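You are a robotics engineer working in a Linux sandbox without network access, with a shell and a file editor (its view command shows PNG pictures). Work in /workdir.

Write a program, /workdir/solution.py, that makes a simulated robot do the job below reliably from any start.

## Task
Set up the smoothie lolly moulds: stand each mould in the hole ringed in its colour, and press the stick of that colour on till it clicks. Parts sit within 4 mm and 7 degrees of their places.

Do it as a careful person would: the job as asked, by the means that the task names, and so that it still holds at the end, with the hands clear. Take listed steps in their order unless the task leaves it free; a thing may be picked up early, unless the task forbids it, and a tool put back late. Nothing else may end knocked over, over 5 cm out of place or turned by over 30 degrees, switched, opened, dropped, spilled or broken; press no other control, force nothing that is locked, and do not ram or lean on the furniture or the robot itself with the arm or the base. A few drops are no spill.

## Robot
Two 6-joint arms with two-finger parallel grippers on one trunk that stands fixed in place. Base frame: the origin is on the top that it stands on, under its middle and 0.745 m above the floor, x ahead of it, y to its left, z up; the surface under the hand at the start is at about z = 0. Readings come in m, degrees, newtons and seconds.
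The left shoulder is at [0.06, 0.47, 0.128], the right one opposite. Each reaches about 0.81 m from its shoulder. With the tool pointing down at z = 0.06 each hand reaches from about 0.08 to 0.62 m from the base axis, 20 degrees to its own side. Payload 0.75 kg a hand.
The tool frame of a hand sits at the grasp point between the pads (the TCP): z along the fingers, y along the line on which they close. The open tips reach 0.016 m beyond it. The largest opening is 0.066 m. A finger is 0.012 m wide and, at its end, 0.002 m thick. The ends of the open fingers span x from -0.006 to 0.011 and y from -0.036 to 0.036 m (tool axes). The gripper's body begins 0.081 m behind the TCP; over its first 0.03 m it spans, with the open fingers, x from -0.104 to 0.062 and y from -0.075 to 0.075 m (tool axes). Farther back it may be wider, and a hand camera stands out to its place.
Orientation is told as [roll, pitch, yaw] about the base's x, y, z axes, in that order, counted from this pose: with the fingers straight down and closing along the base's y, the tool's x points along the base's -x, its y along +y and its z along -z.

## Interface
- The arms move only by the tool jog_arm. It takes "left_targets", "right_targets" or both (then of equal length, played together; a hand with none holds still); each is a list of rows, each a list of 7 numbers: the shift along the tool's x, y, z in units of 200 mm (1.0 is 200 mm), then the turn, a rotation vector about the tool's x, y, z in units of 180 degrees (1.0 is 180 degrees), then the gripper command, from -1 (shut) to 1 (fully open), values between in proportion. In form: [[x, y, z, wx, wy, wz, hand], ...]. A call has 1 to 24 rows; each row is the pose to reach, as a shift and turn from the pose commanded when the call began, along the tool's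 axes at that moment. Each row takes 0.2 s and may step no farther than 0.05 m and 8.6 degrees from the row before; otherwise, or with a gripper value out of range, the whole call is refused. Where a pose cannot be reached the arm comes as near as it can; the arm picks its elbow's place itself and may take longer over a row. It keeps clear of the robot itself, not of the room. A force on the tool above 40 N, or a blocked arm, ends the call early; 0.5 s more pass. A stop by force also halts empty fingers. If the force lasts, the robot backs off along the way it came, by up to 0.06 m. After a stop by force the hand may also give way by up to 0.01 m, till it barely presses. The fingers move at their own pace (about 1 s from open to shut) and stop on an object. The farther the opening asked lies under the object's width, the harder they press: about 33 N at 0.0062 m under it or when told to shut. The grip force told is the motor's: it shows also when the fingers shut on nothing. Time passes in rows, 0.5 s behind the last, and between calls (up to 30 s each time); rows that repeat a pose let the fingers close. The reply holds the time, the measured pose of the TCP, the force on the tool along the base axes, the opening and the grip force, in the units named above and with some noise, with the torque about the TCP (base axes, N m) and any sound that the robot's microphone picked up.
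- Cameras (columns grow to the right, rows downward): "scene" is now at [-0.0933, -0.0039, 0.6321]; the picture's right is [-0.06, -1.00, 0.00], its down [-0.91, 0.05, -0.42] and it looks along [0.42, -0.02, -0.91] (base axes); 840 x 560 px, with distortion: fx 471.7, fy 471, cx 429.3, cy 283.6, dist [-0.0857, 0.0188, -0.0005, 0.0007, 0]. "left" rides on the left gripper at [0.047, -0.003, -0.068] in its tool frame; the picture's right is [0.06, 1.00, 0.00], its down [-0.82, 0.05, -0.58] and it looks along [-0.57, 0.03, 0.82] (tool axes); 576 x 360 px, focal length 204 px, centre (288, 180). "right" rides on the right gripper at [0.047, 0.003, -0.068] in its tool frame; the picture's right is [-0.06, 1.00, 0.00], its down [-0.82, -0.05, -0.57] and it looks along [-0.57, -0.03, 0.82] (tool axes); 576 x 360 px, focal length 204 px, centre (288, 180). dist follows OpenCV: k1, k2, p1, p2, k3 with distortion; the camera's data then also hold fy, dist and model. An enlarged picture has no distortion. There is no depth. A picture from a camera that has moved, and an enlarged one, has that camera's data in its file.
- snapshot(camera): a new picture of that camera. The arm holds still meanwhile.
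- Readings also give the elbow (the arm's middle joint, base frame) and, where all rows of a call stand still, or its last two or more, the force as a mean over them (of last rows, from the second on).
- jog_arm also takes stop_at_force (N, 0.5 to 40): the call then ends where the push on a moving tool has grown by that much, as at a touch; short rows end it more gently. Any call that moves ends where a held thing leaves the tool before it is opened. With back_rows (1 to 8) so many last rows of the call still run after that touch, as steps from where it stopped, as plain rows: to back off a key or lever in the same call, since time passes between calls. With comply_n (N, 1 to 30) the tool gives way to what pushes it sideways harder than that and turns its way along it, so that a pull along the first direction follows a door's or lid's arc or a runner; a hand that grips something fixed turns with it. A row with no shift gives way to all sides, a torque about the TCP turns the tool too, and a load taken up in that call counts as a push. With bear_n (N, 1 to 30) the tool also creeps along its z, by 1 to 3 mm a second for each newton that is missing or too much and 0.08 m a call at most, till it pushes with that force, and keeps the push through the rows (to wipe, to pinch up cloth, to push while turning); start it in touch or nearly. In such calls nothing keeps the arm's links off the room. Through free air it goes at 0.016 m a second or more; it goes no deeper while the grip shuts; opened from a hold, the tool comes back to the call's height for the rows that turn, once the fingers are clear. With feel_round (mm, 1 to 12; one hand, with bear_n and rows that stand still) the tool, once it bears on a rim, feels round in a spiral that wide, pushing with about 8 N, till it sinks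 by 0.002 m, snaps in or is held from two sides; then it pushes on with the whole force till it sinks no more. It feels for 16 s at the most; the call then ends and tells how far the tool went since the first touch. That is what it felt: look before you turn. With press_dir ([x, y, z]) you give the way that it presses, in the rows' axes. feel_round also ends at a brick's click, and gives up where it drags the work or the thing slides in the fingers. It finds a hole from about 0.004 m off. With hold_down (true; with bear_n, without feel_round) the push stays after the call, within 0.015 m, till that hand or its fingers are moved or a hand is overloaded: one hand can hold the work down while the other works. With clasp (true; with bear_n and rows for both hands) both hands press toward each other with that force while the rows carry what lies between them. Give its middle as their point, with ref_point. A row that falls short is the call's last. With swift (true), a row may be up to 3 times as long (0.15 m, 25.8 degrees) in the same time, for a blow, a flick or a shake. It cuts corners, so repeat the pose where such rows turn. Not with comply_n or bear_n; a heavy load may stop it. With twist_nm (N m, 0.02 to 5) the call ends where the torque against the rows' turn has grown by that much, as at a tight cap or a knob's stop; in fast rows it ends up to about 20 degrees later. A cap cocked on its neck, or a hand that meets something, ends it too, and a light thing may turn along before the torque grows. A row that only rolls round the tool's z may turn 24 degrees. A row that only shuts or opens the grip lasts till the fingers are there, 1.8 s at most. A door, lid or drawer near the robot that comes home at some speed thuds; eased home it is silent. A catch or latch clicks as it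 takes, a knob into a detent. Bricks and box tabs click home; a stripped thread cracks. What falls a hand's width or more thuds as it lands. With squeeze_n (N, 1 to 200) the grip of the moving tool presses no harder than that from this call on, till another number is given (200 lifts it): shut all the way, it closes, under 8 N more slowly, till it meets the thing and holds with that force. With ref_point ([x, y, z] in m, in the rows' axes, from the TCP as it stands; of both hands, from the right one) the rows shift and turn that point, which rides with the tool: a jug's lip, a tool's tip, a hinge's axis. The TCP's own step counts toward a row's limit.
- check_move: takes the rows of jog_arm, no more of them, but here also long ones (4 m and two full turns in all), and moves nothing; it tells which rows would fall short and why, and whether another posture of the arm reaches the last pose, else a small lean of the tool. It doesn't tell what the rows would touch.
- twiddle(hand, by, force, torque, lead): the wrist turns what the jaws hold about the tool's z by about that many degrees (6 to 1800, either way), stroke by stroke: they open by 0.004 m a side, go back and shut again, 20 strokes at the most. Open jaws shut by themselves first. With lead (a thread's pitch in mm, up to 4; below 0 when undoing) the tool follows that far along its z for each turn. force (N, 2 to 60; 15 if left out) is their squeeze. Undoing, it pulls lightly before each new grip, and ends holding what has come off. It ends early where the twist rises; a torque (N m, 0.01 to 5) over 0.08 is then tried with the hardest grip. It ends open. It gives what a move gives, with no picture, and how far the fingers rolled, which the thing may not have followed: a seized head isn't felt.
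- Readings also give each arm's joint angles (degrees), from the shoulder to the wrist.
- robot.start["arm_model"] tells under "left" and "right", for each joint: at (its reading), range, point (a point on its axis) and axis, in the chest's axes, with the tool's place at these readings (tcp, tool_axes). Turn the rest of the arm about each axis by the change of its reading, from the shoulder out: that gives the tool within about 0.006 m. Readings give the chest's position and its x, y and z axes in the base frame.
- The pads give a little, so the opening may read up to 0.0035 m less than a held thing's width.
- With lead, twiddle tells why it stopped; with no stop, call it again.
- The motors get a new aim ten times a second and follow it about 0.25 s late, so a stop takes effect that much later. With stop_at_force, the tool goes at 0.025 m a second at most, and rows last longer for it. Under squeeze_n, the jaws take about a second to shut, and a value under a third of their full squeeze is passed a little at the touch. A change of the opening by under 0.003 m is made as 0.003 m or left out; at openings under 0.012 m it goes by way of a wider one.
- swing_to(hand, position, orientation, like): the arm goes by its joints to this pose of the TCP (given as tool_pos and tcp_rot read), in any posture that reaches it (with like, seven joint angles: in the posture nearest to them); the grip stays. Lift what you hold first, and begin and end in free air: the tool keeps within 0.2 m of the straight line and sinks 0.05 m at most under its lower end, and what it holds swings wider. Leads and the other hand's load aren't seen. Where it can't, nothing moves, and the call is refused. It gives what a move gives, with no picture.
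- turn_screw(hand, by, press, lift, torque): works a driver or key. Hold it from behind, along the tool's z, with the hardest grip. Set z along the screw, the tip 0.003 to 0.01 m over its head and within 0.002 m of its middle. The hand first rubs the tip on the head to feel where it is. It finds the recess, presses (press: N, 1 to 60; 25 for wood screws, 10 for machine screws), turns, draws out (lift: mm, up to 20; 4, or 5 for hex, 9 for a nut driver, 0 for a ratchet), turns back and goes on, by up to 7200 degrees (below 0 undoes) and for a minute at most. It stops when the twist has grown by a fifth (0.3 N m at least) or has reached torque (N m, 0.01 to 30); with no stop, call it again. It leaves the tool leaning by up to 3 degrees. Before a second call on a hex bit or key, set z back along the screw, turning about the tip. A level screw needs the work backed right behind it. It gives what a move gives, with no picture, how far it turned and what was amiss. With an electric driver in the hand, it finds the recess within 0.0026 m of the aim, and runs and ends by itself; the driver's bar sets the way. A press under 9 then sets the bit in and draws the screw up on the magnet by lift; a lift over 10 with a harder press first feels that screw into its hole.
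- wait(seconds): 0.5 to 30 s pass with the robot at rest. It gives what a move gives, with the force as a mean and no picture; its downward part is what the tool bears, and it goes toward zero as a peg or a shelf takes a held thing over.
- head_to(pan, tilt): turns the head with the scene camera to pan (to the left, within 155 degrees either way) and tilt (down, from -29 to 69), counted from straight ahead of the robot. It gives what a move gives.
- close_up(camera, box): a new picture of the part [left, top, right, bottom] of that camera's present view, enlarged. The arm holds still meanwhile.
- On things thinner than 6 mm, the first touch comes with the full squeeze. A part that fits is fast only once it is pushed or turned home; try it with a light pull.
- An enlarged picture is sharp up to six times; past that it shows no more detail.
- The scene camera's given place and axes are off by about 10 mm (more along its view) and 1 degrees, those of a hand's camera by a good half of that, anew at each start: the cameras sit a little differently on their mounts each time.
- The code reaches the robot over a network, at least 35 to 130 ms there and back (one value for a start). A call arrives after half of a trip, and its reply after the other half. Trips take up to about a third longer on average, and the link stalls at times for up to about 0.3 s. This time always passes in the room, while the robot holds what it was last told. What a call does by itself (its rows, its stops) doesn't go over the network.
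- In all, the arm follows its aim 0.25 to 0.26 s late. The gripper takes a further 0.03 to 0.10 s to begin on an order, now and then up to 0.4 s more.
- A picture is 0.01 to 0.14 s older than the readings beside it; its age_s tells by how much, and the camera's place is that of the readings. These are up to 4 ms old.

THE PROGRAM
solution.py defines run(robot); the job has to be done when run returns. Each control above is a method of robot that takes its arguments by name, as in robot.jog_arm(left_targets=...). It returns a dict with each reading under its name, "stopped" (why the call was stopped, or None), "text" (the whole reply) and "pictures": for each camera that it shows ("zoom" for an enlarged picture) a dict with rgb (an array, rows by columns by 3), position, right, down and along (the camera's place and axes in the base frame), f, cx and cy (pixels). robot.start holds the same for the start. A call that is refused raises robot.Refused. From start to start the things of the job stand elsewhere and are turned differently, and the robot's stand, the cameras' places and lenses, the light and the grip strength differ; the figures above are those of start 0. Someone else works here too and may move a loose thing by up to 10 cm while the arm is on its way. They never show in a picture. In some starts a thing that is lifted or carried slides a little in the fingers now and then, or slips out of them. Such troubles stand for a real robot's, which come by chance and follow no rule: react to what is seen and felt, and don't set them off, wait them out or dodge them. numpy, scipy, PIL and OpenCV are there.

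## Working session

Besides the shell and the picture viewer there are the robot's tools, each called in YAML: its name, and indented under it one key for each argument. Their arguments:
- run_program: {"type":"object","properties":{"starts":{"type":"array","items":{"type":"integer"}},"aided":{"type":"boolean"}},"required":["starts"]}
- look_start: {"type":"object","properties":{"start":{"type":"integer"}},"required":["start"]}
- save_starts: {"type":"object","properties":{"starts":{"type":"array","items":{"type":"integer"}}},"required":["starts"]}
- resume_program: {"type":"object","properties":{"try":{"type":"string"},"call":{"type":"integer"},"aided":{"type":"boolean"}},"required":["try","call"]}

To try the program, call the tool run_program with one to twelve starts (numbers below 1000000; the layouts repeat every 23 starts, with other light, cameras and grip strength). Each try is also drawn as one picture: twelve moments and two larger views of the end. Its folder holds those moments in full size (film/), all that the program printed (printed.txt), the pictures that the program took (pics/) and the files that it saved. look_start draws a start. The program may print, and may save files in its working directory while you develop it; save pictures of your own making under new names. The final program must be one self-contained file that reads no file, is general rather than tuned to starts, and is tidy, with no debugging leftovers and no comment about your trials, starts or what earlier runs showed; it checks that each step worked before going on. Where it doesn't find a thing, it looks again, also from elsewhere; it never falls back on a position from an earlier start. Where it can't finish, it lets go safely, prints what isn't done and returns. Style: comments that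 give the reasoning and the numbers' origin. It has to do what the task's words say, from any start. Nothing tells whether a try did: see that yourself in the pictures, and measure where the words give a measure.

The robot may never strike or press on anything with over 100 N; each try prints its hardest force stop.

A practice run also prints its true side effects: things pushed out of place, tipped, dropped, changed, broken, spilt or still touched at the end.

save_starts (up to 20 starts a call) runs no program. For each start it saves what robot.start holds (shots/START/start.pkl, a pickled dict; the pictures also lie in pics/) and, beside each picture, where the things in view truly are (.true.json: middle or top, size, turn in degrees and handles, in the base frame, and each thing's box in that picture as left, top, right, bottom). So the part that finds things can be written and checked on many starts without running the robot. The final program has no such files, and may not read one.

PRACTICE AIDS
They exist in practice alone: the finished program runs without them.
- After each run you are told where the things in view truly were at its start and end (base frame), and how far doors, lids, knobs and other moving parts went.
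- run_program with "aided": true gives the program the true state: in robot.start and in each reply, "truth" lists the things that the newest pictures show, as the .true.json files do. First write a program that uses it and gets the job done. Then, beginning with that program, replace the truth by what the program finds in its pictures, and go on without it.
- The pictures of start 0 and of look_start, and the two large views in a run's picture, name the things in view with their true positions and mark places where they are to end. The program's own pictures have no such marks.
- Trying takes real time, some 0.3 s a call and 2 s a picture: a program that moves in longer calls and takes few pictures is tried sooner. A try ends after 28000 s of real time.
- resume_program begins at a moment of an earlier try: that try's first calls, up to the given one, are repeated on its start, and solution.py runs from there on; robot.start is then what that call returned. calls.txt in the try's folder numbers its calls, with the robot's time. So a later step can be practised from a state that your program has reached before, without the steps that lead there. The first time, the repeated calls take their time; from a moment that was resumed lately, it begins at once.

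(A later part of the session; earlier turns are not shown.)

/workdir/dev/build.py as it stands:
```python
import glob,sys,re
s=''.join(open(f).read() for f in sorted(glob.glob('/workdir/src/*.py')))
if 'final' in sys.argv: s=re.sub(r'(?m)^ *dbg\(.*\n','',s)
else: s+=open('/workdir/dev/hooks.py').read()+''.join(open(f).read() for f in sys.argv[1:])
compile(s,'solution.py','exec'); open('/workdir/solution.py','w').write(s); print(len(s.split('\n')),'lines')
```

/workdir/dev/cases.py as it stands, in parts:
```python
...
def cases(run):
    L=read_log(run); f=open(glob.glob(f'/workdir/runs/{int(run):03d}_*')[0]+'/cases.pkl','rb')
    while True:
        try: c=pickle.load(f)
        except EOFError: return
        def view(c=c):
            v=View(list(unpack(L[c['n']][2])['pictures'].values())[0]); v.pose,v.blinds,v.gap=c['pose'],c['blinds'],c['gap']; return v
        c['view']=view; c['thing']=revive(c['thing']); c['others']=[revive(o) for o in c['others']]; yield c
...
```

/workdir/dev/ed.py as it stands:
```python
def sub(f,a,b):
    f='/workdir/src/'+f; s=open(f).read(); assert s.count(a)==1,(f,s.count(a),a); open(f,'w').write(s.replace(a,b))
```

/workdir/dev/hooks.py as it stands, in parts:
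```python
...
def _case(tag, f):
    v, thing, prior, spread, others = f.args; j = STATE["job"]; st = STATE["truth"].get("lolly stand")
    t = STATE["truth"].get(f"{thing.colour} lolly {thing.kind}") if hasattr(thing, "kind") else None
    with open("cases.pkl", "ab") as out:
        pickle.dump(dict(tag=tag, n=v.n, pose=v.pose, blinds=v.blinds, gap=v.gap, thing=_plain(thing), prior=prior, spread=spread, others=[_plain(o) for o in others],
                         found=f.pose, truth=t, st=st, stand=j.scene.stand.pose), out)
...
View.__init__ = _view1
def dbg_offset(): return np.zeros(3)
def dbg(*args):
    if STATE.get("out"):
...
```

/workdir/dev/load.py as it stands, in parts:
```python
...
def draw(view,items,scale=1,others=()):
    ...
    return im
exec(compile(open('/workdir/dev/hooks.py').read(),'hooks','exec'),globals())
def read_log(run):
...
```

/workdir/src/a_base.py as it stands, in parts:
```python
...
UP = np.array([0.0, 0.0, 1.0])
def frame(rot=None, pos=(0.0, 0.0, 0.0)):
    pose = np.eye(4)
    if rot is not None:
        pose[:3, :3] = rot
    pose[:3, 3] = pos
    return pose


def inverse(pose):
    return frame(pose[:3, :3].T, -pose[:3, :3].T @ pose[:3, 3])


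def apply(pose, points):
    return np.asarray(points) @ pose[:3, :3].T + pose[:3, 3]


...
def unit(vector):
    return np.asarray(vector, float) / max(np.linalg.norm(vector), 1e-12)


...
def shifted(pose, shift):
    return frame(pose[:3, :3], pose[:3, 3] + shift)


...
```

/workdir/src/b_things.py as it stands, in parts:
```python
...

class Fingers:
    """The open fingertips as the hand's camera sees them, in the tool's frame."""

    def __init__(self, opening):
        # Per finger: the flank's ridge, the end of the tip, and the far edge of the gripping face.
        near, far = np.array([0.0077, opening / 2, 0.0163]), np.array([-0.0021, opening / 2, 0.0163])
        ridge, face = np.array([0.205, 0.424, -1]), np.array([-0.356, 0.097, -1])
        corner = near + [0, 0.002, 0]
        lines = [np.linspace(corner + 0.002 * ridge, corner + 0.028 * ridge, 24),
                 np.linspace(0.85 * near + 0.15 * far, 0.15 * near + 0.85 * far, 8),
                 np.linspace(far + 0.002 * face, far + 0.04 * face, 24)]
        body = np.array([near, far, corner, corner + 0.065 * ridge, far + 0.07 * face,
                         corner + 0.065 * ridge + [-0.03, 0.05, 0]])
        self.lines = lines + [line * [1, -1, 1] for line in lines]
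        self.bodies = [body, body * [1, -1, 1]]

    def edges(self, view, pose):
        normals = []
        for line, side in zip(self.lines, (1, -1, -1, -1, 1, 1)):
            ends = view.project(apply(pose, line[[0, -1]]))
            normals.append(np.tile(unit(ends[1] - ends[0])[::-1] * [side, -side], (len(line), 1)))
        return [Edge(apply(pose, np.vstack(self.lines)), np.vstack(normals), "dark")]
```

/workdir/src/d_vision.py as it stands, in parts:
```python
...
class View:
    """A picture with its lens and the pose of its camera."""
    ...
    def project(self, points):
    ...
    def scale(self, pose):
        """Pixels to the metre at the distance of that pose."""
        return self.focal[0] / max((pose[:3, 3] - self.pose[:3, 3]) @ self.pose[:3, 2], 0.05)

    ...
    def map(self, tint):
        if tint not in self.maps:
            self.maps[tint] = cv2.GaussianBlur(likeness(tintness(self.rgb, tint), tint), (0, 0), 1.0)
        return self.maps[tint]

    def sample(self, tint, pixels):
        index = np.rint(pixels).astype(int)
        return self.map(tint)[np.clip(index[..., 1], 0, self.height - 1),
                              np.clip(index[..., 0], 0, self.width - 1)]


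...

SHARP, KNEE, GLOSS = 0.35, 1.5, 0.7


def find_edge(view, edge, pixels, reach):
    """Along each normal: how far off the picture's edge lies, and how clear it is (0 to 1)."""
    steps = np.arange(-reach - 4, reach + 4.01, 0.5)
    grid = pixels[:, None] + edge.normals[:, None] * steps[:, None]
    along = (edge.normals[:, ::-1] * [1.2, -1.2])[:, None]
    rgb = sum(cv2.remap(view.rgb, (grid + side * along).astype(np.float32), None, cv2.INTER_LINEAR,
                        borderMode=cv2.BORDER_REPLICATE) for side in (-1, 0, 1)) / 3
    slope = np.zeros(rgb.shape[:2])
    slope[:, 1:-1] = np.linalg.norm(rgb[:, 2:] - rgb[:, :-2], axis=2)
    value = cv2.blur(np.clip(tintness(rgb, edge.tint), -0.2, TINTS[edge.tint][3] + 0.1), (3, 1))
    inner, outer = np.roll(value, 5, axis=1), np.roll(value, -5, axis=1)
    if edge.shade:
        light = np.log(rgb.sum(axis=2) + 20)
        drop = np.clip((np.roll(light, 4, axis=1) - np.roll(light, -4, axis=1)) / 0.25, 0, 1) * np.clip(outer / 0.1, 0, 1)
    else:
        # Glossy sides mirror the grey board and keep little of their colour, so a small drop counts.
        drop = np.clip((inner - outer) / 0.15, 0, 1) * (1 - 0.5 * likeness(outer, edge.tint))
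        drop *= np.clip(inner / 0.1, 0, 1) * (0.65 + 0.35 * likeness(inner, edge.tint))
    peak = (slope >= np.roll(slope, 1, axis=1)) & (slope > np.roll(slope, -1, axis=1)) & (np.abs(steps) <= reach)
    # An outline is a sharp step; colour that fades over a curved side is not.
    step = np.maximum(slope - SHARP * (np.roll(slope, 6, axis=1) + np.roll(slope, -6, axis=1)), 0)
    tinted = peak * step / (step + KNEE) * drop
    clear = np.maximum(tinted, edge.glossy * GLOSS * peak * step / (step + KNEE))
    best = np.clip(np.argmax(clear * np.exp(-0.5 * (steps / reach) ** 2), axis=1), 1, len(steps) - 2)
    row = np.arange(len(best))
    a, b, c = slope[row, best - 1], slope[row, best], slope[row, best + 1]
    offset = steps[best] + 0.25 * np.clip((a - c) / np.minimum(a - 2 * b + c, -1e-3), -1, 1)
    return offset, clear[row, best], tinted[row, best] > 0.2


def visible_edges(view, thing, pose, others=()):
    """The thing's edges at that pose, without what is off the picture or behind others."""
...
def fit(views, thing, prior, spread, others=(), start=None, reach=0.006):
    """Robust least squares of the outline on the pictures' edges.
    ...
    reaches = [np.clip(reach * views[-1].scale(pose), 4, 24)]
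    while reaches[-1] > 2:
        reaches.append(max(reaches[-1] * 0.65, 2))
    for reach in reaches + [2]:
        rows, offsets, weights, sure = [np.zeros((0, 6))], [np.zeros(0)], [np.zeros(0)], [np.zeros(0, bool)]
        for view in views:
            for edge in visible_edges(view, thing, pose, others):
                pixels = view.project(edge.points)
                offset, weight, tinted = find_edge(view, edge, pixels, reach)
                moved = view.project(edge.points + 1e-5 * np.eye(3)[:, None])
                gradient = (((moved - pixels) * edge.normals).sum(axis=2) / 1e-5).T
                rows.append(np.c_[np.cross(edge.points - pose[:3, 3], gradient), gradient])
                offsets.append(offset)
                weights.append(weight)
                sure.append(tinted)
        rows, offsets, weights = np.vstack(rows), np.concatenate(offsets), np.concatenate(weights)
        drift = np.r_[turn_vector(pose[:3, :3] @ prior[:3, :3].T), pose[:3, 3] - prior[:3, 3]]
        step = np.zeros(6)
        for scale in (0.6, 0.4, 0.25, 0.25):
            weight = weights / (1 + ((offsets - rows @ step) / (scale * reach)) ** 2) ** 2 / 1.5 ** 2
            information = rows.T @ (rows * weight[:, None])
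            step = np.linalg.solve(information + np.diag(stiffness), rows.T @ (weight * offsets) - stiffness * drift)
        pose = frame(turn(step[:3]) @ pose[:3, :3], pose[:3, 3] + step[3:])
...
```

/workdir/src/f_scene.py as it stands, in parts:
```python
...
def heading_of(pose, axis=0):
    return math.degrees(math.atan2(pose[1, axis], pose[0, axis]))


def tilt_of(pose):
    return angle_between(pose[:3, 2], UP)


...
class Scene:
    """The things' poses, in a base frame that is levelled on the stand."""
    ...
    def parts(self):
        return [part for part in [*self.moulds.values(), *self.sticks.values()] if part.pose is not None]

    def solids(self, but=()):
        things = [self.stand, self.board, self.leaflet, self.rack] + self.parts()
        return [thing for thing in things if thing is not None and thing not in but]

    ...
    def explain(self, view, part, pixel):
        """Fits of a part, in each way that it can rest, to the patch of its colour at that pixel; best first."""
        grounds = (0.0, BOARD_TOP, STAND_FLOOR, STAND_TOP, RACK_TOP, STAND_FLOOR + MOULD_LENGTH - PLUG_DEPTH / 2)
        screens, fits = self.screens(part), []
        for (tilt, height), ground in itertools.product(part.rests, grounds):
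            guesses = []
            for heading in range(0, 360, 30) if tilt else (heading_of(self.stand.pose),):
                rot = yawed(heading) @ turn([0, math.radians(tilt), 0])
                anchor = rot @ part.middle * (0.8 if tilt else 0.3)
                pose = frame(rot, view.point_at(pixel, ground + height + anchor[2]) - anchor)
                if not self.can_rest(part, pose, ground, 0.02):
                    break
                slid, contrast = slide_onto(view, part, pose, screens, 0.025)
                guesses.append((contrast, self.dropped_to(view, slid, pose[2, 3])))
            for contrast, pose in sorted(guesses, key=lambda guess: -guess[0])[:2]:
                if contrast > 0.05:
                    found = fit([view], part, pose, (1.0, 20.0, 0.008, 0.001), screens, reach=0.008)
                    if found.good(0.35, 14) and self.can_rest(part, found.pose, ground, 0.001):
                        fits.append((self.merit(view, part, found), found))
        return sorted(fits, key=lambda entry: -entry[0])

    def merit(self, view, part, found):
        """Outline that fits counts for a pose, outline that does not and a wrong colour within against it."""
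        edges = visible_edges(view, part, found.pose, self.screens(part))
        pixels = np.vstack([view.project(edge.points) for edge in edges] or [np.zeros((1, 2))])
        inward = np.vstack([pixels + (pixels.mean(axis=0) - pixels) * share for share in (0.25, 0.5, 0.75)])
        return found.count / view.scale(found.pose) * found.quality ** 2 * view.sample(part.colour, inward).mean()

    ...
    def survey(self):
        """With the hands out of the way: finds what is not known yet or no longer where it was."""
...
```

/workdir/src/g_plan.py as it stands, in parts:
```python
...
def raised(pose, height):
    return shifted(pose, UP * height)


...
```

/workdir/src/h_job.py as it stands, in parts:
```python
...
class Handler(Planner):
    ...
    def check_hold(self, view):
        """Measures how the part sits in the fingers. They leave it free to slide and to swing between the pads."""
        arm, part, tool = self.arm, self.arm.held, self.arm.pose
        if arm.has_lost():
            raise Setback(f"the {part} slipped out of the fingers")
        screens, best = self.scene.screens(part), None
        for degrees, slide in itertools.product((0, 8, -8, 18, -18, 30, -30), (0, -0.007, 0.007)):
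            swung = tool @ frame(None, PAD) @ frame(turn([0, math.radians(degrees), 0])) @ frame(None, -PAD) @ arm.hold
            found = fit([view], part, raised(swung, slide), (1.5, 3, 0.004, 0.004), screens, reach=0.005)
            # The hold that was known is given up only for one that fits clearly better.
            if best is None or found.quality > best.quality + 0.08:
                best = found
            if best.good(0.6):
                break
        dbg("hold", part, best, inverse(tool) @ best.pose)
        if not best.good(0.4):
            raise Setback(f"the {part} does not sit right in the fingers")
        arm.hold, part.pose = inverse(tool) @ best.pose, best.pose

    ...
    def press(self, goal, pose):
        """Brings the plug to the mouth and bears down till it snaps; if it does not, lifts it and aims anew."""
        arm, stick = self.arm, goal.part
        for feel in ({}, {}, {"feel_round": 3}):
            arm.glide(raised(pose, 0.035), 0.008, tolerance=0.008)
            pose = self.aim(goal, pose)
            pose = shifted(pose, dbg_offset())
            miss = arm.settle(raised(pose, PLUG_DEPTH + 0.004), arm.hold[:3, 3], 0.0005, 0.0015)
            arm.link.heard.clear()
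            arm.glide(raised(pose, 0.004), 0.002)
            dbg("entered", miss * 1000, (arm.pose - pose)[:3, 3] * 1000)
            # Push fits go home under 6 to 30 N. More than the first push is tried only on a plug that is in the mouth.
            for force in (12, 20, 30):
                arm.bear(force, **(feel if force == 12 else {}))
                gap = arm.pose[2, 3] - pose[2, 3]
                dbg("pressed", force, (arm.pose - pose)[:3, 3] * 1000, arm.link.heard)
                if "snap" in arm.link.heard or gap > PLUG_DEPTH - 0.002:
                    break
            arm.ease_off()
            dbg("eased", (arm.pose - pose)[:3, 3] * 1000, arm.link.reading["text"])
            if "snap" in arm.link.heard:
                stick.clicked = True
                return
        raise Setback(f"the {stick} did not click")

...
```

```bash
cd /workdir/dev; cat > b3.py <<'E'
from cases import *
import load
C=[c for r in (14,) for c in cases(r) if c['n'] in (64,66,85,61,56,87)]
for c in C:
    v=c['view']()
    for e in visible_edges(v,c['thing'],c['found'],c['others']):
        px=v.project(e.points); off,w,t=find_edge(v,e,px,2)
        near=np.abs(off)<1.2
        print(c['n'],c['tag'],len(px),'shade' if e.shade else 'out','tinted',(t&near).mean().round(2),[round(((t|(w>th))&near).mean(),2) for th in (.3,.4,.5,.55)],'near',near.mean().round(2))
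        if not e.shade:
            r=[]
            for d in ((.008,0,0),(0,.008,0),(-.012,0,0),(0,-.03,0)):
                e2=visible_edges(v,c['thing'],shifted(c['found'],d),c['others'])
                if not e2: continue
                e2=e2[0]; off,w,t=find_edge(v,e2,v.project(e2.points),2); near=np.abs(off)<1.2
                r.append([round((t&near).mean(),2)]+[round(((t|(w>th))&near).mean(),2) for th in (.3,.4,.5)])
            print('   wrong',np.array(r).tolist())
E
python3 b3.py; python3 cases.py 14 1.5 0,0,576,360 64 85
```

```text
56 spot 140 out tinted 0.7 [np.float64(0.89), np.float64(0.89), np.float64(0.89), np.float64(0.89)] near 0.89
   wrong [[0.0, 0.19, 0.13, 0.1], [0.04, 0.07, 0.06, 0.05], [0.01, 0.12, 0.09, 0.09], [0.01, 0.05, 0.02, 0.02]]
61 hold 110 out tinted 0.69 [np.float64(0.89), np.float64(0.89), np.float64(0.89), np.float64(0.89)] near 0.89
   wrong [[0.0, 0.27, 0.15, 0.13], [0.13, 0.22, 0.19, 0.18], [0.02, 0.18, 0.14, 0.05], [0.0, 0.1, 0.03, 0.0]]
64 hold 113 out tinted 0.36 [np.float64(0.76), np.float64(0.76), np.float64(0.75), np.float64(0.75)] near 0.76
   wrong [[0.13, 0.18, 0.14, 0.14], [0.03, 0.12, 0.1, 0.07], [0.09, 0.2, 0.15, 0.15], [0.04, 0.24, 0.12, 0.08]]
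66 hold 111 out tinted 0.48 [np.float64(0.95), np.float64(0.95), np.float64(0.95), np.float64(0.95)] near 0.95
   wrong [[0.12, 0.21, 0.21, 0.15], [0.03, 0.14, 0.13, 0.09], [0.08, 0.17, 0.16, 0.14], [0.04, 0.25, 0.18, 0.06]]
85 confirm 241 out tinted 0.54 [np.float64(0.81), np.float64(0.81), np.float64(0.8), np.float64(0.79)] near 0.81
   wrong [[0.03, 0.28, 0.14, 0.04], [0.02, 0.27, 0.16, 0.08], [0.02, 0.32, 0.17, 0.05], [0.04, 0.27, 0.15, 0.05]]
87 confirm 233 out tinted 0.61 [np.float64(0.86), np.float64(0.86), np.float64(0.82), np.float64(0.8)] near 0.86
   wrong [[0.03, 0.21, 0.07, 0.03], [0.03, 0.27, 0.12, 0.04], [0.02, 0.21, 0.1, 0.03], [0.0, 0.29, 0.15, 0.03]]
87 confirm 105 shade tinted 1.0 [np.float64(1.0), np.float64(1.0), np.float64(1.0), np.float64(1.0)] near 1.0
```

View /tmp/show.png

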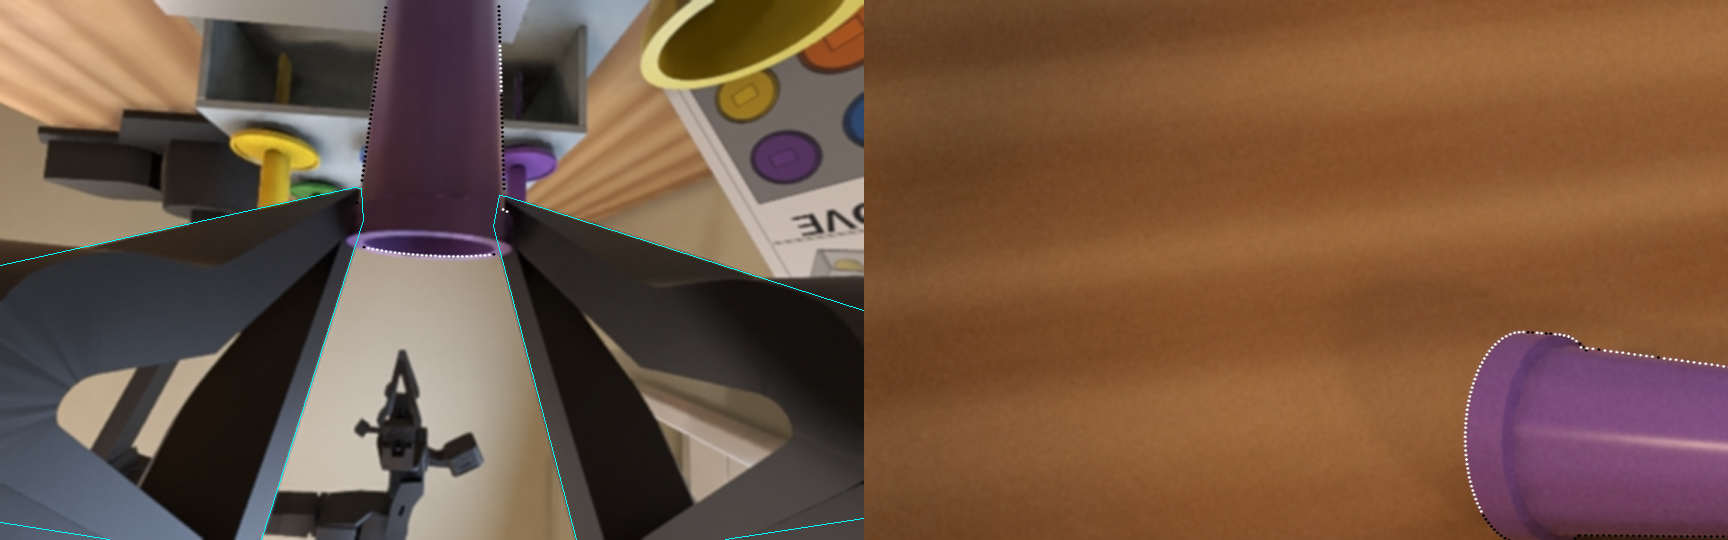

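```bash
cd /workdir/dev; cat > /tmp/e1.py <<'E'
import sys; sys.path.insert(0,'/workdir/dev')
from ed import sub
sub('h_job.py',"            pose = shifted(pose, dbg_offset())\n","")
sub('d_vision.py','''SHARP, KNEE, GLOSS = 0.35, 1.5, 0.7


def find_edge(view, edge, pixels, reach):
    """Along each normal: how far off the picture's edge lies, and how clear it is (0 to 1)."""''','''def find_edge(view, edge, pixels, reach):
    """Along each normal: how far off the picture's edge lies, how clear it is (0 to 1), and whether it is sure."""''')
sub('d_vision.py','''    # An outline is a sharp step; colour that fades over a curved side is not.
    step = np.maximum(slope - SHARP * (np.roll(slope, 6, axis=1) + np.roll(slope, -6, axis=1)), 0)
    tinted = peak * step / (step + KNEE) * drop
    clear = np.maximum(tinted, edge.glossy * GLOSS * peak * step / (step + KNEE))
''','''    # An outline is a sharp step; colour that fades over a curved side is not. Grain makes steps of about 1.5 levels.
    step = peak * np.maximum(slope - 0.35 * (np.roll(slope, 6, axis=1) + np.roll(slope, -6, axis=1)), 0)
    step /= step + 1.5
    clear = step * np.maximum(drop, 0.7 * edge.glossy)
''')
sub('d_vision.py','''    return offset, clear[row, best], tinted[row, best] > 0.2''','''    return offset, clear[row, best], ((step * drop)[row, best] > 0.2) | (clear[row, best] > 0.5)''')
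sub('d_vision.py','''                offset, weight, tinted = find_edge(view, edge, pixels, reach)''','''                offset, weight, certain = find_edge(view, edge, pixels, reach)''')
sub('d_vision.py','''sure.append(tinted)''','''sure.append(certain)''')
sub('b_things.py','''class Fingers:''','''class Pinched:
    """A held part as it looks: the grip presses a mould's thin wall oval, by 3.5 % each way."""

    def __init__(self, part, hold):
        closing = unit(hold[1, :3] * [1, 1, 0])
        across = np.cross(closing, UP)
        give = 0.035 * (part.kind == "mould")
        self.part, self.shape = part, frame(np.eye(3) + give * (np.outer(across, across) - np.outer(closing, closing)))

    def edges(self, view, pose):
        return self.part.edges(view, pose @ self.shape)


class Fingers:''')
sub('h_job.py','''            found = fit([view], part, raised(swung, slide), (1.5, 3, 0.004, 0.004), screens, reach=0.005)''','''            found = fit([view], Pinched(part, arm.hold), raised(swung, slide), (1.5, 3, 0.004, 0.004), screens, reach=0.005)''')
sub('f_scene.py','''                        fits.append((self.merit(view, part, found), found))
        return sorted(fits, key=lambda entry: -entry[0])''','''                        fits.append((self.merit(view, part, found), found))
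        return sorted((entry for entry in fits if entry[0] > 0), key=lambda entry: -entry[0])''')
sub('f_scene.py','''        return found.count / view.scale(found.pose) * found.quality ** 2 * view.sample(part.colour, inward).mean()''','''        return found.count / view.scale(found.pose) * found.quality ** 2 * (view.sample(part.colour, inward).mean() - 0.3)''')
E
python3 /tmp/e1.py
python3 - <<'E'
s=open('/workdir/dev/hooks.py').read()
s=s.replace('''    v, thing, prior, spread, others = f.args; j''','''    v, thing, prior, spread, others = f.args; thing = getattr(thing, "part", thing); j''')
s=s.replace("def dbg_offset(): return np.zeros(3)\n","")
open('/workdir/dev/hooks.py','w').write(s)
E
cat t_scene.py; cat t_plan.py; ls ../shots/0 ../shots/0/pics 2>/dev/null; python3 -c "
import json,glob
f=glob.glob('/workdir/shots/0/**/*scene*.true.json',recursive=True)[0]
d=json.load(open(f)); print(type(d)); 
for t in (d if isinstance(d,list) else d['things']): print(str(t)[:260])
"
```

```text
from load import *
class FakeLink:
    def __init__(s,d): s.d=d
    def picture(s,cam,box=None): return View(s.d['pictures']['scene'])
class A:
    def __init__(s,y): s.shoulder=np.array([.06,y,.128])
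def one(s,show=False):
    d=pickle.load(open(f'shots/{s}/start.pkl','rb')); T={t['name']:t for t in json.load(open(f'shots/{s}/pics/000_scene.true.json'))['things']}
    t0=time.time(); sc=Scene(FakeLink(d),[A(.47),A(-.47)]); v=sc.picture(); st=find_stand(v)
    start=slide_onto(v,st,st.pose,(),8)[0]; f=fit([v],st,st.pose,(1,5,.02,.012),start=start)
    mv=levelling(f.pose,v.pose[:3,3]); v.pose=mv@v.pose; st.pose=mv@f.pose; sc.stand=st
    E=frame(None,T['lolly stand']['centre'][:2]+[.062])@inverse(st.pose)
    msg=f'{s} stand q{f.quality:.2f}'
    if list(st.holes['green'])!=[.034,.068,0] or list(st.holes['yellow'])!=[-.034,-.068,0]: msg+=' HOLES'
    sc.find_sheets(v)
    msg+=f" board {np.round((apply(E,sc.board.pose[:3,3])[:2]-T['grey drying board']['centre'][:2])*1000)}"
    if 'lolly leaflet' in T: msg+=f" leaf {np.round((apply(E,sc.leaflet.pose[:3,3]+.095*unit(sc.leaflet.pose[:3,0]*[1,1,0]))[:2]-T['lolly leaflet']['centre'][:2])*1000)} {heading_of(E@sc.leaflet.pose)-90-T['lolly leaflet']['yaw']:.0f} {sc.leaflet.bounds[1,1]:.2f}"
    errs=[];qs=[]
    for p in [*sc.sticks.values(),*sc.moulds.values()]:
        if p.kind=='mould': sc.find_rack()
        f=sc.search(v,p)
        if f is None: msg+=f' MISS {p.colour} {p.kind}'; continue
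        p.pose=f.pose; t=T[f'{p.colour} lolly {p.kind}']; c=apply(E@f.pose,[0,0,-.043 if p.kind=='mould' else -.008])
        e=(c-t['centre'])*1000; errs.append(np.linalg.norm(e)); qs.append(f.quality)
        if np.linalg.norm(e)>7 or abs(tilt_of(f.pose)-t['tilt'])>10: msg+=f' BAD {p.colour} {p.kind} {np.round(e)} tilt {tilt_of(f.pose):.0f}/{t["tilt"]} q{f.quality:.2f} n{f.count}'
        elif t['tilt']>10: msg+=f' [lying {heading_of(E@f.pose,2):.0f}/{t["yaw"]:.0f}]'
    print(msg,f'err {np.median(errs):.1f} qmin {min(qs):.2f} t {time.time()-t0:.1f}')
    if show: cv2.imwrite('dev/t.png',draw(v,[(p,p.pose) for p in sc.parts()+[sc.board,sc.leaflet]],2,sc.solids([sc.board])))
if __name__=='__main__':
    for s in (map(int,sys.argv[1:]) if len(sys.argv)>1 else range(40)): one(s,len(sys.argv)==2)
from load import *
HO={'green':(.034,.068),'blue':(.034,0),'purple':(.034,-.068),'red':(-.034,.068),'orange':(-.034,0),'yellow':(-.034,-.068)}
HEAD={2:83,4:90,7:90,8:96,10:178,12:81,13:101,15:90,16:{'green':182,'orange':88},18:{'purple':-8,'orange':91},22:{'green':92,'blue':186}}
class R:
    class Refused(Exception): pass
    n=0
    def check_move(s,**k): R.n+=1; return dict(text='ok')
def setup(s):
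    r=R(); r.start=pickle.load(open(f'shots/{s}/start.pkl','rb')); T={t['name']:t for t in json.load(open(f'shots/{s}/pics/000_scene.true.json'))['things']}
    j=Job(r); sc=j.scene; c=T['lolly stand']['centre']
    sc.stand=Stand(frame(None,c[:2]+[.062]),{k:np.r_[h,0] for k,h in HO.items()}); sc.board=board_at(frame(None,T['grey drying board']['centre'][:2]+[0]))
    L=T.get('lolly leaflet',dict(centre=[c[0]+.28,c[1],0],yaw=-90)); Y=yawed(L['yaw']+90)
    sc.leaflet=leaflet_at(frame(Y@turn([0,np.radians(29.2),0]),np.r_[L['centre'][:2],0]-Y[:,0]*.095))
    for k in COLOURS:
        t=T[f'{k} lolly stick']; sc.sticks[k].pose=frame(yawed((t['yaw']+45)%90-45),np.array(t['centre'])+[0,0,.008])
        t=T[f'{k} lolly mould']; Rr=np.eye(3)
        if t['tilt']>10:
            b=np.array(t['centre'])-sc.board.pose[:3,3]; h=t['yaw']+90
            out=np.array([0,1,0]) if abs(b[1])>.31 else np.array([np.sign(b[0]),0,0])
            if yawed(h)[:,0]@out<0: h+=180
            if s==18 and k=="purple": h=-26
            Rr=yawed(h)@turn([0,np.radians(84.5),0])
        sc.moulds[k].pose=frame(Rr,np.array(t['centre'])+Rr[:,2]*.043)
    sc.find_rack(); return j
def desc(p):
    z=p[:3,2]; x=p[:3,0]; lean=angle_between(z,-UP)*(1 if x[2]<=0 else -1); return f'h{heading_of(p,1)-90:.0f}/l{lean:.0f}'
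if __name__=='__main__':
  for s in map(int,sys.argv[1:]):
    j=setup(s); t0=time.time(); msg=f'{s} st{j.scene.stand.pose[:2,3]} views {[len(p.view_poses(7)) for p in j.handlers]}:'
    for it in range(20):
        todo=list(j.to_do())
        if not todo: break
        for p in todo:
            g,goal=j.plan(p)
            if g: break
            msg+=f' NO-{p.colour}-{p.kind}'
        else: break
        hold=inverse(g.pose)@p.pose; c,pl=goal.release(g.planner,g.width,hold)
        if g.cost+c>4 or goal.into is None or tilt_of(p.pose)>40: msg+=f' {p.colour[0]}{p.kind[0]}:{g.planner.arm.side[0]} {g.cost:.1f}+{c:.1f} w{g.width*1000:.0f} {desc(g.pose)}>{desc(pl)}'+(f' RELAY{goal.pose[:3,3]}' if goal.into is None else '')+';'
        p.pose=pl@hold
        if p.kind=='stick' and goal.into: p.clicked=True
    print(msg,'LEFT' if list(j.to_do()) else 'ok',f'{time.time()-t0:.0f}s',R.n); R.n=0
../shots/0:
pics
start.pkl

../shots/0/pics:
000_left.json
000_left.png
000_left.true.json
000_right.json
000_right.png
000_right.true.json
000_scene.json
000_scene.png
000_scene.true.json
<class 'dict'>
{'name': 'red lolly mould', 'centre': [0.281, 0.194, 0.055], 'size': [0.042, 0.042, 0.086], 'yaw': 122.0, 'tilt': 0, 'foot_top_z': [0.012, 0.098], 'box': [247, 187, 290, 241]}
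{'name': 'orange lolly mould', 'centre': [0.097, 0.244, 0.043], 'size': [0.042, 0.042, 0.086], 'yaw': -5.0, 'tilt': 0, 'foot_top_z': [0.0, 0.086], 'box': [194, 318, 248, 365]}
{'name': 'yellow lolly mould', 'centre': [0.34, -0.022, 0.055], 'size': [0.042, 0.042, 0.086], 'yaw': -28.0, 'tilt': 0, 'foot_top_z': [0.012, 0.098], 'box': [406, 145, 437, 199]}
{'name': 'green lolly mould', 'centre': [0.402, 0.276, 0.043], 'size': [0.042, 0.042, 0.086], 'yaw': 2.0, 'tilt': 0, 'foot_top_z': [0.0, 0.086], 'box': [204, 129, 249, 183]}
{'name': 'blue lolly mould', 'centre': [0.199, 0.234, 0.055], 'size': [0.042, 0.042, 0.086], 'yaw': 123.0, 'tilt': 0, 'foot_top_z': [0.012, 0.098], 'box': [209, 241, 259, 292]}
{'name': 'purple lolly mould', 'centre': [0.288, 0.347, 0.043], 'size': [0.042, 0.042, 0.086], 'yaw': -69.0, 'tilt': 0, 'foot_top_z': [0.0, 0.086], 'box': [142, 194, 195, 246]}
{'name': 'red lolly stick', 'centre': [0.246, -0.235, 0.076], 'size': [0.049, 0.049, 0.106], 'yaw': -102.0, 'tilt': 0, 'foot_top_z': [0.023, 0.129], 'box': [563, 191, 599, 228]}
{'name': 'orange lolly stick', 'centre': [0.321, -0.235, 0.076], 'size': [0.049, 0.049, 0.106], 'yaw': -79.0, 'tilt': 0, 'foot_top_z': [0.023, 0.129], 'box': [554, 145, 588, 183]}
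{'name': 'yellow lolly stick', 'centre': [0.171, -0.155, 0.076], 'size': [0.049, 0.049, 0.106], 'yaw': -86.0, 'tilt': 0, 'foot_top_z': [0.023, 0.129], 'box': [512, 245, 551, 282]}
{'name': 'green lolly stick', 'centre': [0.171, -0.235, 0.076], 'size': [0.049, 0.049, 0.106], 'yaw': -93.0, 'tilt': 0, 'foot_top_z': [0.023, 0.129], 'box': [573, 242, 612, 279]}
{'name': 'blue lolly stick', 'centre': [0.246, -0.155, 0.076], 'size': [0.049, 0.049, 0.106], 'yaw': -100.0, 'tilt': 0, 'foot_top_z': [0.023, 0.129], 'box': [505, 193, 542, 231]}
{'name': 'purple lolly stick', 'centre': [0.321, -0.155, 0.076], 'size': [0.049, 0.049, 0.106], 'yaw': -77.0, 'tilt': 0, 'foot_top_z': [0.023, 0.129], 'box': [498, 147, 533, 185]}
{'name': 'lolly stand', 'centre': [0.226, 0.02, 0.037], 'size': [0.212, 0.14, 0.05], 'yaw': -90.0, 'tilt': 0, 'foot_top_z': [0.012, 0.062], 'box': [314, 196, 477, 307]}
{'name': 'grey drying board', 'centre': [0.246, 0.02, 0.039], 'size': [0.62, 0.26, 0.077], 'yaw': -90.0, 'tilt': 0, 'foot_top_z': [0.0, 0.077], 'box': [176, 156, 620, 344]}
{'name': 'lolly leaflet', 'centre': [0.514, -0.007, 0.133], 'size': [0.42, 0.193, 0.265], 'yaw': -90.0, 'tilt': 0, 'foot_top_z': [0.0, 0.265], 'box': [251, -22, 548, 165]}
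{'name': 'green towel', 'centre': [0.311, -0.518, 0.021], 'corners': [[0.21, -0.501, 0.022], [0.298, -0.623, 0.009], [0.41, -0.56, 0.014], [0.349, -0.442, 0.002]], 'top_z': 0.066, 'own_corners': [[0.351, -0.607, 0.001], [0.276, -0.605, 0.004], [0.221, -0.576, 
```

```bash
cd /workdir; cat > dev/t_scene.py <<'E'
from load import *
STATE['quiet']=True
class FakeLink:
    def __init__(s,d): s.d=d; s.n=0
    def picture(s,cam,box=None):
        s.n+=1; p=s.d['pictures']['scene']
        if box is None: return View(p)
        v=View(p); k=min(840/(box[2]-box[0]),6); f=p['f']*k
        c=cv2.undistortPoints(((np.array([[[box[0],box[1]]]],float)-v.centre)/v.focal),np.eye(3),np.array(v.dist))[0,0]
        u,w=np.meshgrid(np.arange(840)/f+c[0],np.arange(560)/f+c[1]); v.pose=np.eye(4)
        px=v.project(np.stack([u,w,u*0+1],-1)).astype(np.float32)
        return View(dict(p,rgb=cv2.remap(p['rgb'],px,None,cv2.INTER_CUBIC),f=f,fy=f,cx=-c[0]*f+.5,cy=-c[1]*f+.5,dist=None))
class A:
    def __init__(s,y): s.shoulder=np.array([.06,y,.128])
def one(s,show=False):
    d=pickle.load(open(f'shots/{s}/start.pkl','rb')); T={t['name']:t for t in json.load(open(f'shots/{s}/pics/000_scene.true.json'))['things']}
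    t0=time.time(); sc=Scene(FakeLink(d),[A(.47),A(-.47)])
    try: sc.survey()
    except Setback as e: print(s,e); return
    st=sc.stand; E=frame(None,T['lolly stand']['centre'][:2]+[.062])@inverse(st.pose); msg=f'{s}'; errs=[]
    for p in [*sc.sticks.values(),*sc.moulds.values()]:
        if p.pose is None: msg+=f' MISS {p}'; continue
        t=T[f'{p.colour} lolly {p.kind}']; c=apply(E@p.pose,[0,0,-.043 if p.kind=='mould' else -.008])
        e=(c-t['centre'])*1000; errs.append(np.linalg.norm(e))
        if np.linalg.norm(e)>7 or abs(tilt_of(p.pose)-t['tilt'])>10: msg+=f' BAD {p} {np.round(e)} tilt {tilt_of(p.pose):.0f}/{t["tilt"]}'
        elif t['tilt']>10: msg+=f' [lying {heading_of(E@p.pose,2):.0f}/{t["yaw"]:.0f}]'
    print(msg,f'err {np.median(errs):.1f} pics {sc.link.n} t {time.time()-t0:.1f}',flush=True)
    if show: cv2.imwrite('/tmp/show.png',draw(sc.whole,[(p,p.pose) for p in sc.parts()+[sc.board,sc.leaflet]],2,sc.solids([sc.board])))
if __name__=='__main__':
    for s in map(int,sys.argv[1:]): one(s,len(sys.argv)==2)
E
export OMP_NUM_THREADS=1 OPENBLAS_NUM_THREADS=1; (python3 dev/t_scene.py 0 2 4 7 8 10 12 13 > /tmp/a.txt 2>&1 &) ; python3 dev/t_scene.py 15 16 18 22 25 27 30 31 > /tmp/b.txt 2>&1; sleep 20; cat /tmp/a.txt /tmp/b.txt
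```

```text
0 MISS green mould err 0.9 pics 25 t 35.0
2 MISS yellow stick MISS purple mould MISS green mould err 0.9 pics 26 t 31.3
4 MISS yellow stick MISS orange stick MISS purple mould MISS green mould MISS orange mould err 0.5 pics 38 t 44.4
7 MISS yellow stick MISS purple mould MISS green mould MISS orange mould err 0.7 pics 34 t 37.0
8 MISS orange stick MISS purple mould [lying 95/10] err 0.9 pics 32 t 35.2
10 MISS orange stick MISS purple mould MISS blue mould MISS orange mould err 1.0 pics 34 t 40.2
12 MISS purple mould err 0.6 pics 27 t 33.5
13 MISS green mould err 1.0 pics 27 t 34.8
15 MISS orange mould err 0.7 pics 30 t 33.8
16 MISS yellow stick MISS orange stick MISS purple mould [lying -178/91] MISS orange mould err 1.0 pics 33 t 38.3
18 MISS orange stick MISS purple mould BAD green mould [  8.   9. -12.] tilt 1/0 MISS orange mould err 0.8 pics 33 t 39.8
22 MISS purple stick MISS purple mould MISS blue mould MISS green mould err 0.6 pics 29 t 29.3
25 MISS yellow stick MISS purple mould MISS green mould err 0.9 pics 31 t 32.9
27 MISS purple mould MISS green mould MISS orange mould err 0.7 pics 32 t 34.8
30 MISS orange stick MISS green mould [lying 84/5] err 0.5 pics 31 t 40.7
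31 MISS yellow stick MISS orange stick MISS purple mould [lying 95/10] err 1.4 pics 31 t 33.7
```

```bash
cd /workdir; python3 dev/build.py
```

```text
1854 lines
```

run_program:
  starts: [48,56,47,62]
  aided: true

```text
start 48: the program ran to its end; ended at 602 s after 439 calls; force stops 0; side effects: none; picture: runs/015_start48/film.png
truly, at the start (base frame, m): red lolly mould middle [0.363, 0.202, 0.055], turned -7.0 degrees; orange lolly mould middle [0.091, 0.256, 0.043], turned -131.0 degrees; yellow lolly mould middle [0.246, 0.2, 0.055], turned -90.0 degrees; green lolly mould middle [0.347, 0.361, 0.043], turned -93.0 degrees; blue lolly mould middle [0.168, 0.2, 0.055], turned -90.0 degrees; purple lolly mould middle [0.273, 0.389, 0.018], turned 168.0 degrees; red lolly stick middle [0.246, -0.235, 0.076], turned -102.0 degrees; orange lolly stick middle [0.321, -0.235, 0.076], turned -79.0 degrees; yellow lolly stick middle [0.171, -0.155, 0.076], turned -86.0 degrees; green lolly stick middle [0.171, -0.235, 0.076], turned -93.0 degrees; blue lolly stick middle [0.246, -0.155, 0.076], turned -100.0 degrees; purple lolly stick middle [0.321, -0.155, 0.076], turned -77.0 degrees; lolly leaflet middle [0.516, 0.019, 0.133], turned -86.0 degrees; grey drying board middle [0.246, 0.02, 0.039], turned -90.0 degrees; lolly stand middle [0.226, 0.02, 0.037], turned -90.0 degrees
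truly, at the end (base frame, m): red lolly mould middle [0.192, 0.089, 0.061], turned -4.0 degrees; orange lolly mould middle [0.192, 0.02, 0.061], turned -117.0 degrees; yellow lolly mould middle [0.192, -0.048, 0.061], turned -178.0 degrees; green lolly mould middle [0.26, 0.088, 0.061], turned -136.0 degrees; blue lolly mould middle [0.259, 0.019, 0.061], turned -75.0 degrees; purple lolly mould middle [0.26, -0.048, 0.061], turned -90.0 degrees; red lolly stick middle [0.192, 0.089, 0.097], turned -89.0 degrees; orange lolly stick middle [0.192, 0.02, 0.097], turned -91.0 degrees; yellow lolly stick middle [0.192, -0.048, 0.097], turned -91.0 degrees; green lolly stick middle [0.26, 0.088, 0.097], turned -91.0 degrees; blue lolly stick middle [0.259, 0.019, 0.097], turned -89.0 degrees; purple lolly stick middle [0.26, -0.048, 0.097], turned -90.0 degrees; green towel middle [0.311, -0.518, 0.021], its own corners [[0.352, -0.606, 0.001], [0.276, -0.605, 0.004], [0.221, -0.576, 0.003], [0.349, -0.442, 0.002]], 21% lying open
the left arm cannot reach that way
All six moulds stand in their holes, with their sticks clicked on.

start 56: the program ran to its end; ended at 570 s after 395 calls; force stops 0; side effects: none; picture: runs/015_start56/film.png
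truly, at the start (base frame, m): red lolly mould middle [0.412, 0.153, 0.055], turned -144.0 degrees; orange lolly mould middle [0.29, 0.328, 0.043], turned -150.0 degrees; yellow lolly mould middle [0.287, 0.182, 0.055], turned -156.0 degrees; green lolly mould middle [0.4, 0.229, 0.055], turned -157.0 degrees; blue lolly mould middle [0.101, 0.139, 0.018], turned -88.0 degrees; purple lolly mould middle [0.409, 0.323, 0.043], turned -128.0 degrees; red lolly stick middle [0.296, -0.285, 0.076], turned -102.0 degrees; orange lolly stick middle [0.371, -0.285, 0.076], turned -79.0 degrees; yellow lolly stick middle [0.221, -0.205, 0.076], turned -86.0 degrees; green lolly stick middle [0.221, -0.285, 0.076], turned -93.0 degrees; blue lolly stick middle [0.296, -0.205, 0.076], turned -100.0 degrees; purple lolly stick middle [0.371, -0.205, 0.076], turned -77.0 degrees; lolly stand middle [0.276, -0.03, 0.037], turned -90.0 degrees; grey drying board middle [0.296, -0.03, 0.039], turned -90.0 degrees; lolly leaflet middle [0.567, -0.04, 0.133], turned -89.0 degrees
truly, at the end (base frame, m): red lolly mould middle [0.243, 0.039, 0.061], turned -146.0 degrees; orange lolly mould middle [0.243, -0.031, 0.061], turned -165.0 degrees; yellow lolly mould middle [0.243, -0.098, 0.061], turned 163.0 degrees; green lolly mould middle [0.311, 0.038, 0.061], turned 173.0 degrees; blue lolly mould middle [0.31, -0.03, 0.061], turned 0.0 degrees; purple lolly mould middle [0.31, -0.098, 0.061], turned -178.0 degrees; red lolly stick middle [0.243, 0.039, 0.097], turned -91.0 degrees; orange lolly stick middle [0.243, -0.031, 0.097], turned -90.0 degrees; yellow lolly stick middle [0.243, -0.098, 0.097], turned -89.0 degrees; green lolly stick middle [0.311, 0.038, 0.097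], turned -90.0 degrees; blue lolly stick middle [0.31, -0.03, 0.097], turned -90.0 degrees; purple lolly stick middle [0.31, -0.098, 0.097], turned -90.0 degrees; green towel middle [0.361, -0.568, 0.021], its own corners [[0.402, -0.656, 0.001], [0.326, -0.655, 0.004], [0.271, -0.626, 0.003], [0.399, -0.492, 0.002]], 21% lying open
All six moulds stand in their holes, with their sticks clicked on.

start 47: the program ran to its end; ended at 546 s after 385 calls; force stops 0; side effects: none; picture: runs/015_start47/film.png
truly, at the start (base frame, m): red lolly mould middle [0.341, 0.072, 0.055], turned 156.0 degrees; orange lolly mould middle [0.074, 0.295, 0.043], turned -117.0 degrees; yellow lolly mould middle [0.355, 0.205, 0.055], turned -44.0 degrees; green lolly mould middle [0.302, 0.36, 0.055], turned -170.0 degrees; blue lolly mould middle [0.15, 0.256, 0.055], turned 35.0 degrees; purple lolly mould middle [0.384, 0.397, 0.043], turned -105.0 degrees; red lolly stick middle [0.246, -0.185, 0.076], turned -102.0 degrees; orange lolly stick middle [0.321, -0.185, 0.076], turned -79.0 degrees; yellow lolly stick middle [0.171, -0.105, 0.076], turned -86.0 degrees; green lolly stick middle [0.171, -0.185, 0.076], turned -93.0 degrees; blue lolly stick middle [0.246, -0.105, 0.076], turned -100.0 degrees; purple lolly stick middle [0.321, -0.105, 0.076], turned -77.0 degrees; lolly stand middle [0.226, 0.07, 0.037], turned -90.0 degrees; grey drying board middle [0.246, 0.07, 0.039], turned -90.0 degrees; lolly leaflet middle [0.513, 0.124, 0.133], turned -93.0 degrees; green towel middle [0.311, -0.468, 0.021], its own corners [[0.351, -0.557, 0.001], [0.276, -0.555, 0.004], [0.221, -0.526, 0.003], [0.349, -0.392, 0.002]], 21% lying open
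truly, at the end (base frame, m): red lolly mould middle [0.193, 0.138, 0.061], turned 177.0 degrees; orange lolly mould middle [0.193, 0.07, 0.061], turned -42.0 degrees; yellow lolly mould middle [0.192, 0.002, 0.061], turned -133.0 degrees; green lolly mould middle [0.259, 0.138, 0.063], turned 165.0 degrees; blue lolly mould middle [0.26, 0.071, 0.061], turned 32.0 degrees; purple lolly mould middle [0.26, 0.003, 0.061], turned -177.0 degrees; red lolly stick middle [0.193, 0.138, 0.097], turned -92.0 degrees; orange lolly stick middle [0.193, 0.07, 0.097], turned -90.0 degrees; yellow lolly stick middle [0.192, 0.002, 0.097], turned -89.0 degrees; green lolly stick middle [0.265, 0.138, 0.098], turned -87.0 degrees; blue lolly stick middle [0.26, 0.071, 0.097], turned -88.0 degrees; purple lolly stick middle [0.26, 0.003, 0.097], turned -90.0 degrees; green towel middle [0.311, -0.468, 0.021], its own corners [[0.351, -0.557, 0.001], [0.276, -0.555, 0.004], [0.221, -0.526, 0.003], [0.349, -0.392, 0.002]], 21% lying open
Not done: green stick

start 62: the program ran to its end; ended at 592 s after 445 calls; force stops 0; side effects: lo stick red is still touched; picture: runs/015_start62/film.png
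truly, at the start (base frame, m): red lolly mould middle [0.355, 0.085, 0.055], turned 87.0 degrees; orange lolly mould middle [0.181, 0.391, 0.018], turned -8.0 degrees; yellow lolly mould middle [0.355, 0.004, 0.055], turned -36.0 degrees; green lolly mould middle [0.317, 0.255, 0.055], turned -173.0 degrees; blue lolly mould middle [0.062, 0.194, 0.018], turned 91.0 degrees; purple lolly mould middle [0.39, 0.344, 0.043], turned 92.0 degrees; red lolly stick middle [0.246, -0.235, 0.076], turned -102.0 degrees; orange lolly stick middle [0.321, -0.235, 0.076], turned -79.0 degrees; yellow lolly stick middle [0.171, -0.155, 0.076], turned -86.0 degrees; green lolly stick middle [0.171, -0.235, 0.076], turned -93.0 degrees; blue lolly stick middle [0.246, -0.155, 0.076], turned -100.0 degrees; purple lolly stick middle [0.321, -0.155, 0.076], turned -77.0 degrees; green towel middle [0.311, -0.518, 0.021], its own corners [[0.351, -0.607, 0.001], [0.276, -0.605, 0.004], [0.221, -0.576, 0.003], [0.349, -0.442, 0.002]], 21% lying open; lolly stand middle [0.226, 0.02, 0.037], turned -90.0 degrees; lolly leaflet middle [0.511, 0.0, 0.133], turned -89.0 degrees; grey drying board middle [0.246, 0.02, 0.039], turned -90.0 degrees
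truly, at the end (base frame, m): red lolly mould middle [0.192, 0.087, 0.061], turned 56.0 degrees; orange lolly mould middle [0.191, 0.019, 0.061], turned 46.0 degrees; yellow lolly mould middle [0.192, -0.047, 0.061], turned 41.0 degrees; green lolly mould middle [0.261, 0.089, 0.061], turned 172.0 degrees; blue lolly mould middle [0.26, 0.02, 0.061], turned 153.0 degrees; purple lolly mould middle [0.261, -0.048, 0.061], turned 31.0 degrees; red lolly stick middle [0.246, -0.237, 0.145], turned -98.0 degrees; orange lolly stick middle [0.321, -0.235, 0.076], turned -79.0 degrees; yellow lolly stick middle [0.171, -0.155, 0.076], turned -86.0 degrees; green lolly stick middle [0.261, 0.089, 0.097], turned -92.0 degrees; blue lolly stick middle [0.26, 0.02, 0.097], turned -90.0 degrees; purple lolly stick middle [0.261, -0.048, 0.097], turned -91.0 degrees; grey drying board middle [0.246, 0.02, 0.039], turned -90.0 degrees; lolly stand middle [0.226, 0.02, 0.037], turned -90.0 degrees; green towel middle [0.311, -0.518, 0.021], its own corners [[0.351, -0.607, 0.001], [0.276, -0.605, 0.004], [0.221, -0.576, 0.003], [0.349, -0.442, 0.002]], 21% lying open; lolly leaflet middle [0.511, 0.0, 0.133], turned -89.0 degrees
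the orange mould cannot be set down there as it sits in the fingers
there is no place to put the orange mould down
the red stick cannot be set down there as it sits in the fingers
the red stick cannot be set down there as it sits in the fingers
setback)
    ~~~^^^^^^^^^^^^^^^^^^^^
  File "solution.py", line 1804, in dbg
    if STATE["sb"].count(str(args[1])) >= 3 or len(STATE["sb"]) > 7: raise RuntimeError("dev stop: " + str(args[1]))
                                                                     ^^^^^^^^^^^^^^^^^^^^^^^^^^^^^^^^^^^^^^^^^^^^^^^
RuntimeError: dev stop: the red stick cannot be set down there as it sits in the fingers
```

```bash
cd /workdir; ls -lt --time-style=full-iso runs/*/dbg.txt | head -5
```

```text
-rw-r--r-- 1 agent agent 19683 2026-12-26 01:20:04.117012902 +0000 runs/015_start62/dbg.txt
-rw-r--r-- 1 agent agent 19165 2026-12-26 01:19:56.985309619 +0000 runs/015_start48/dbg.txt
-rw-r--r-- 1 agent agent 17636 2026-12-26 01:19:50.787179965 +0000 runs/015_start56/dbg.txt
-rw-r--r-- 1 agent agent 16877 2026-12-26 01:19:06.217000706 +0000 runs/015_start47/dbg.txt
-rw-r--r-- 1 agent agent 21698 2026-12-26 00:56:21.913307481 +0000 runs/014_start12/dbg.txt
```

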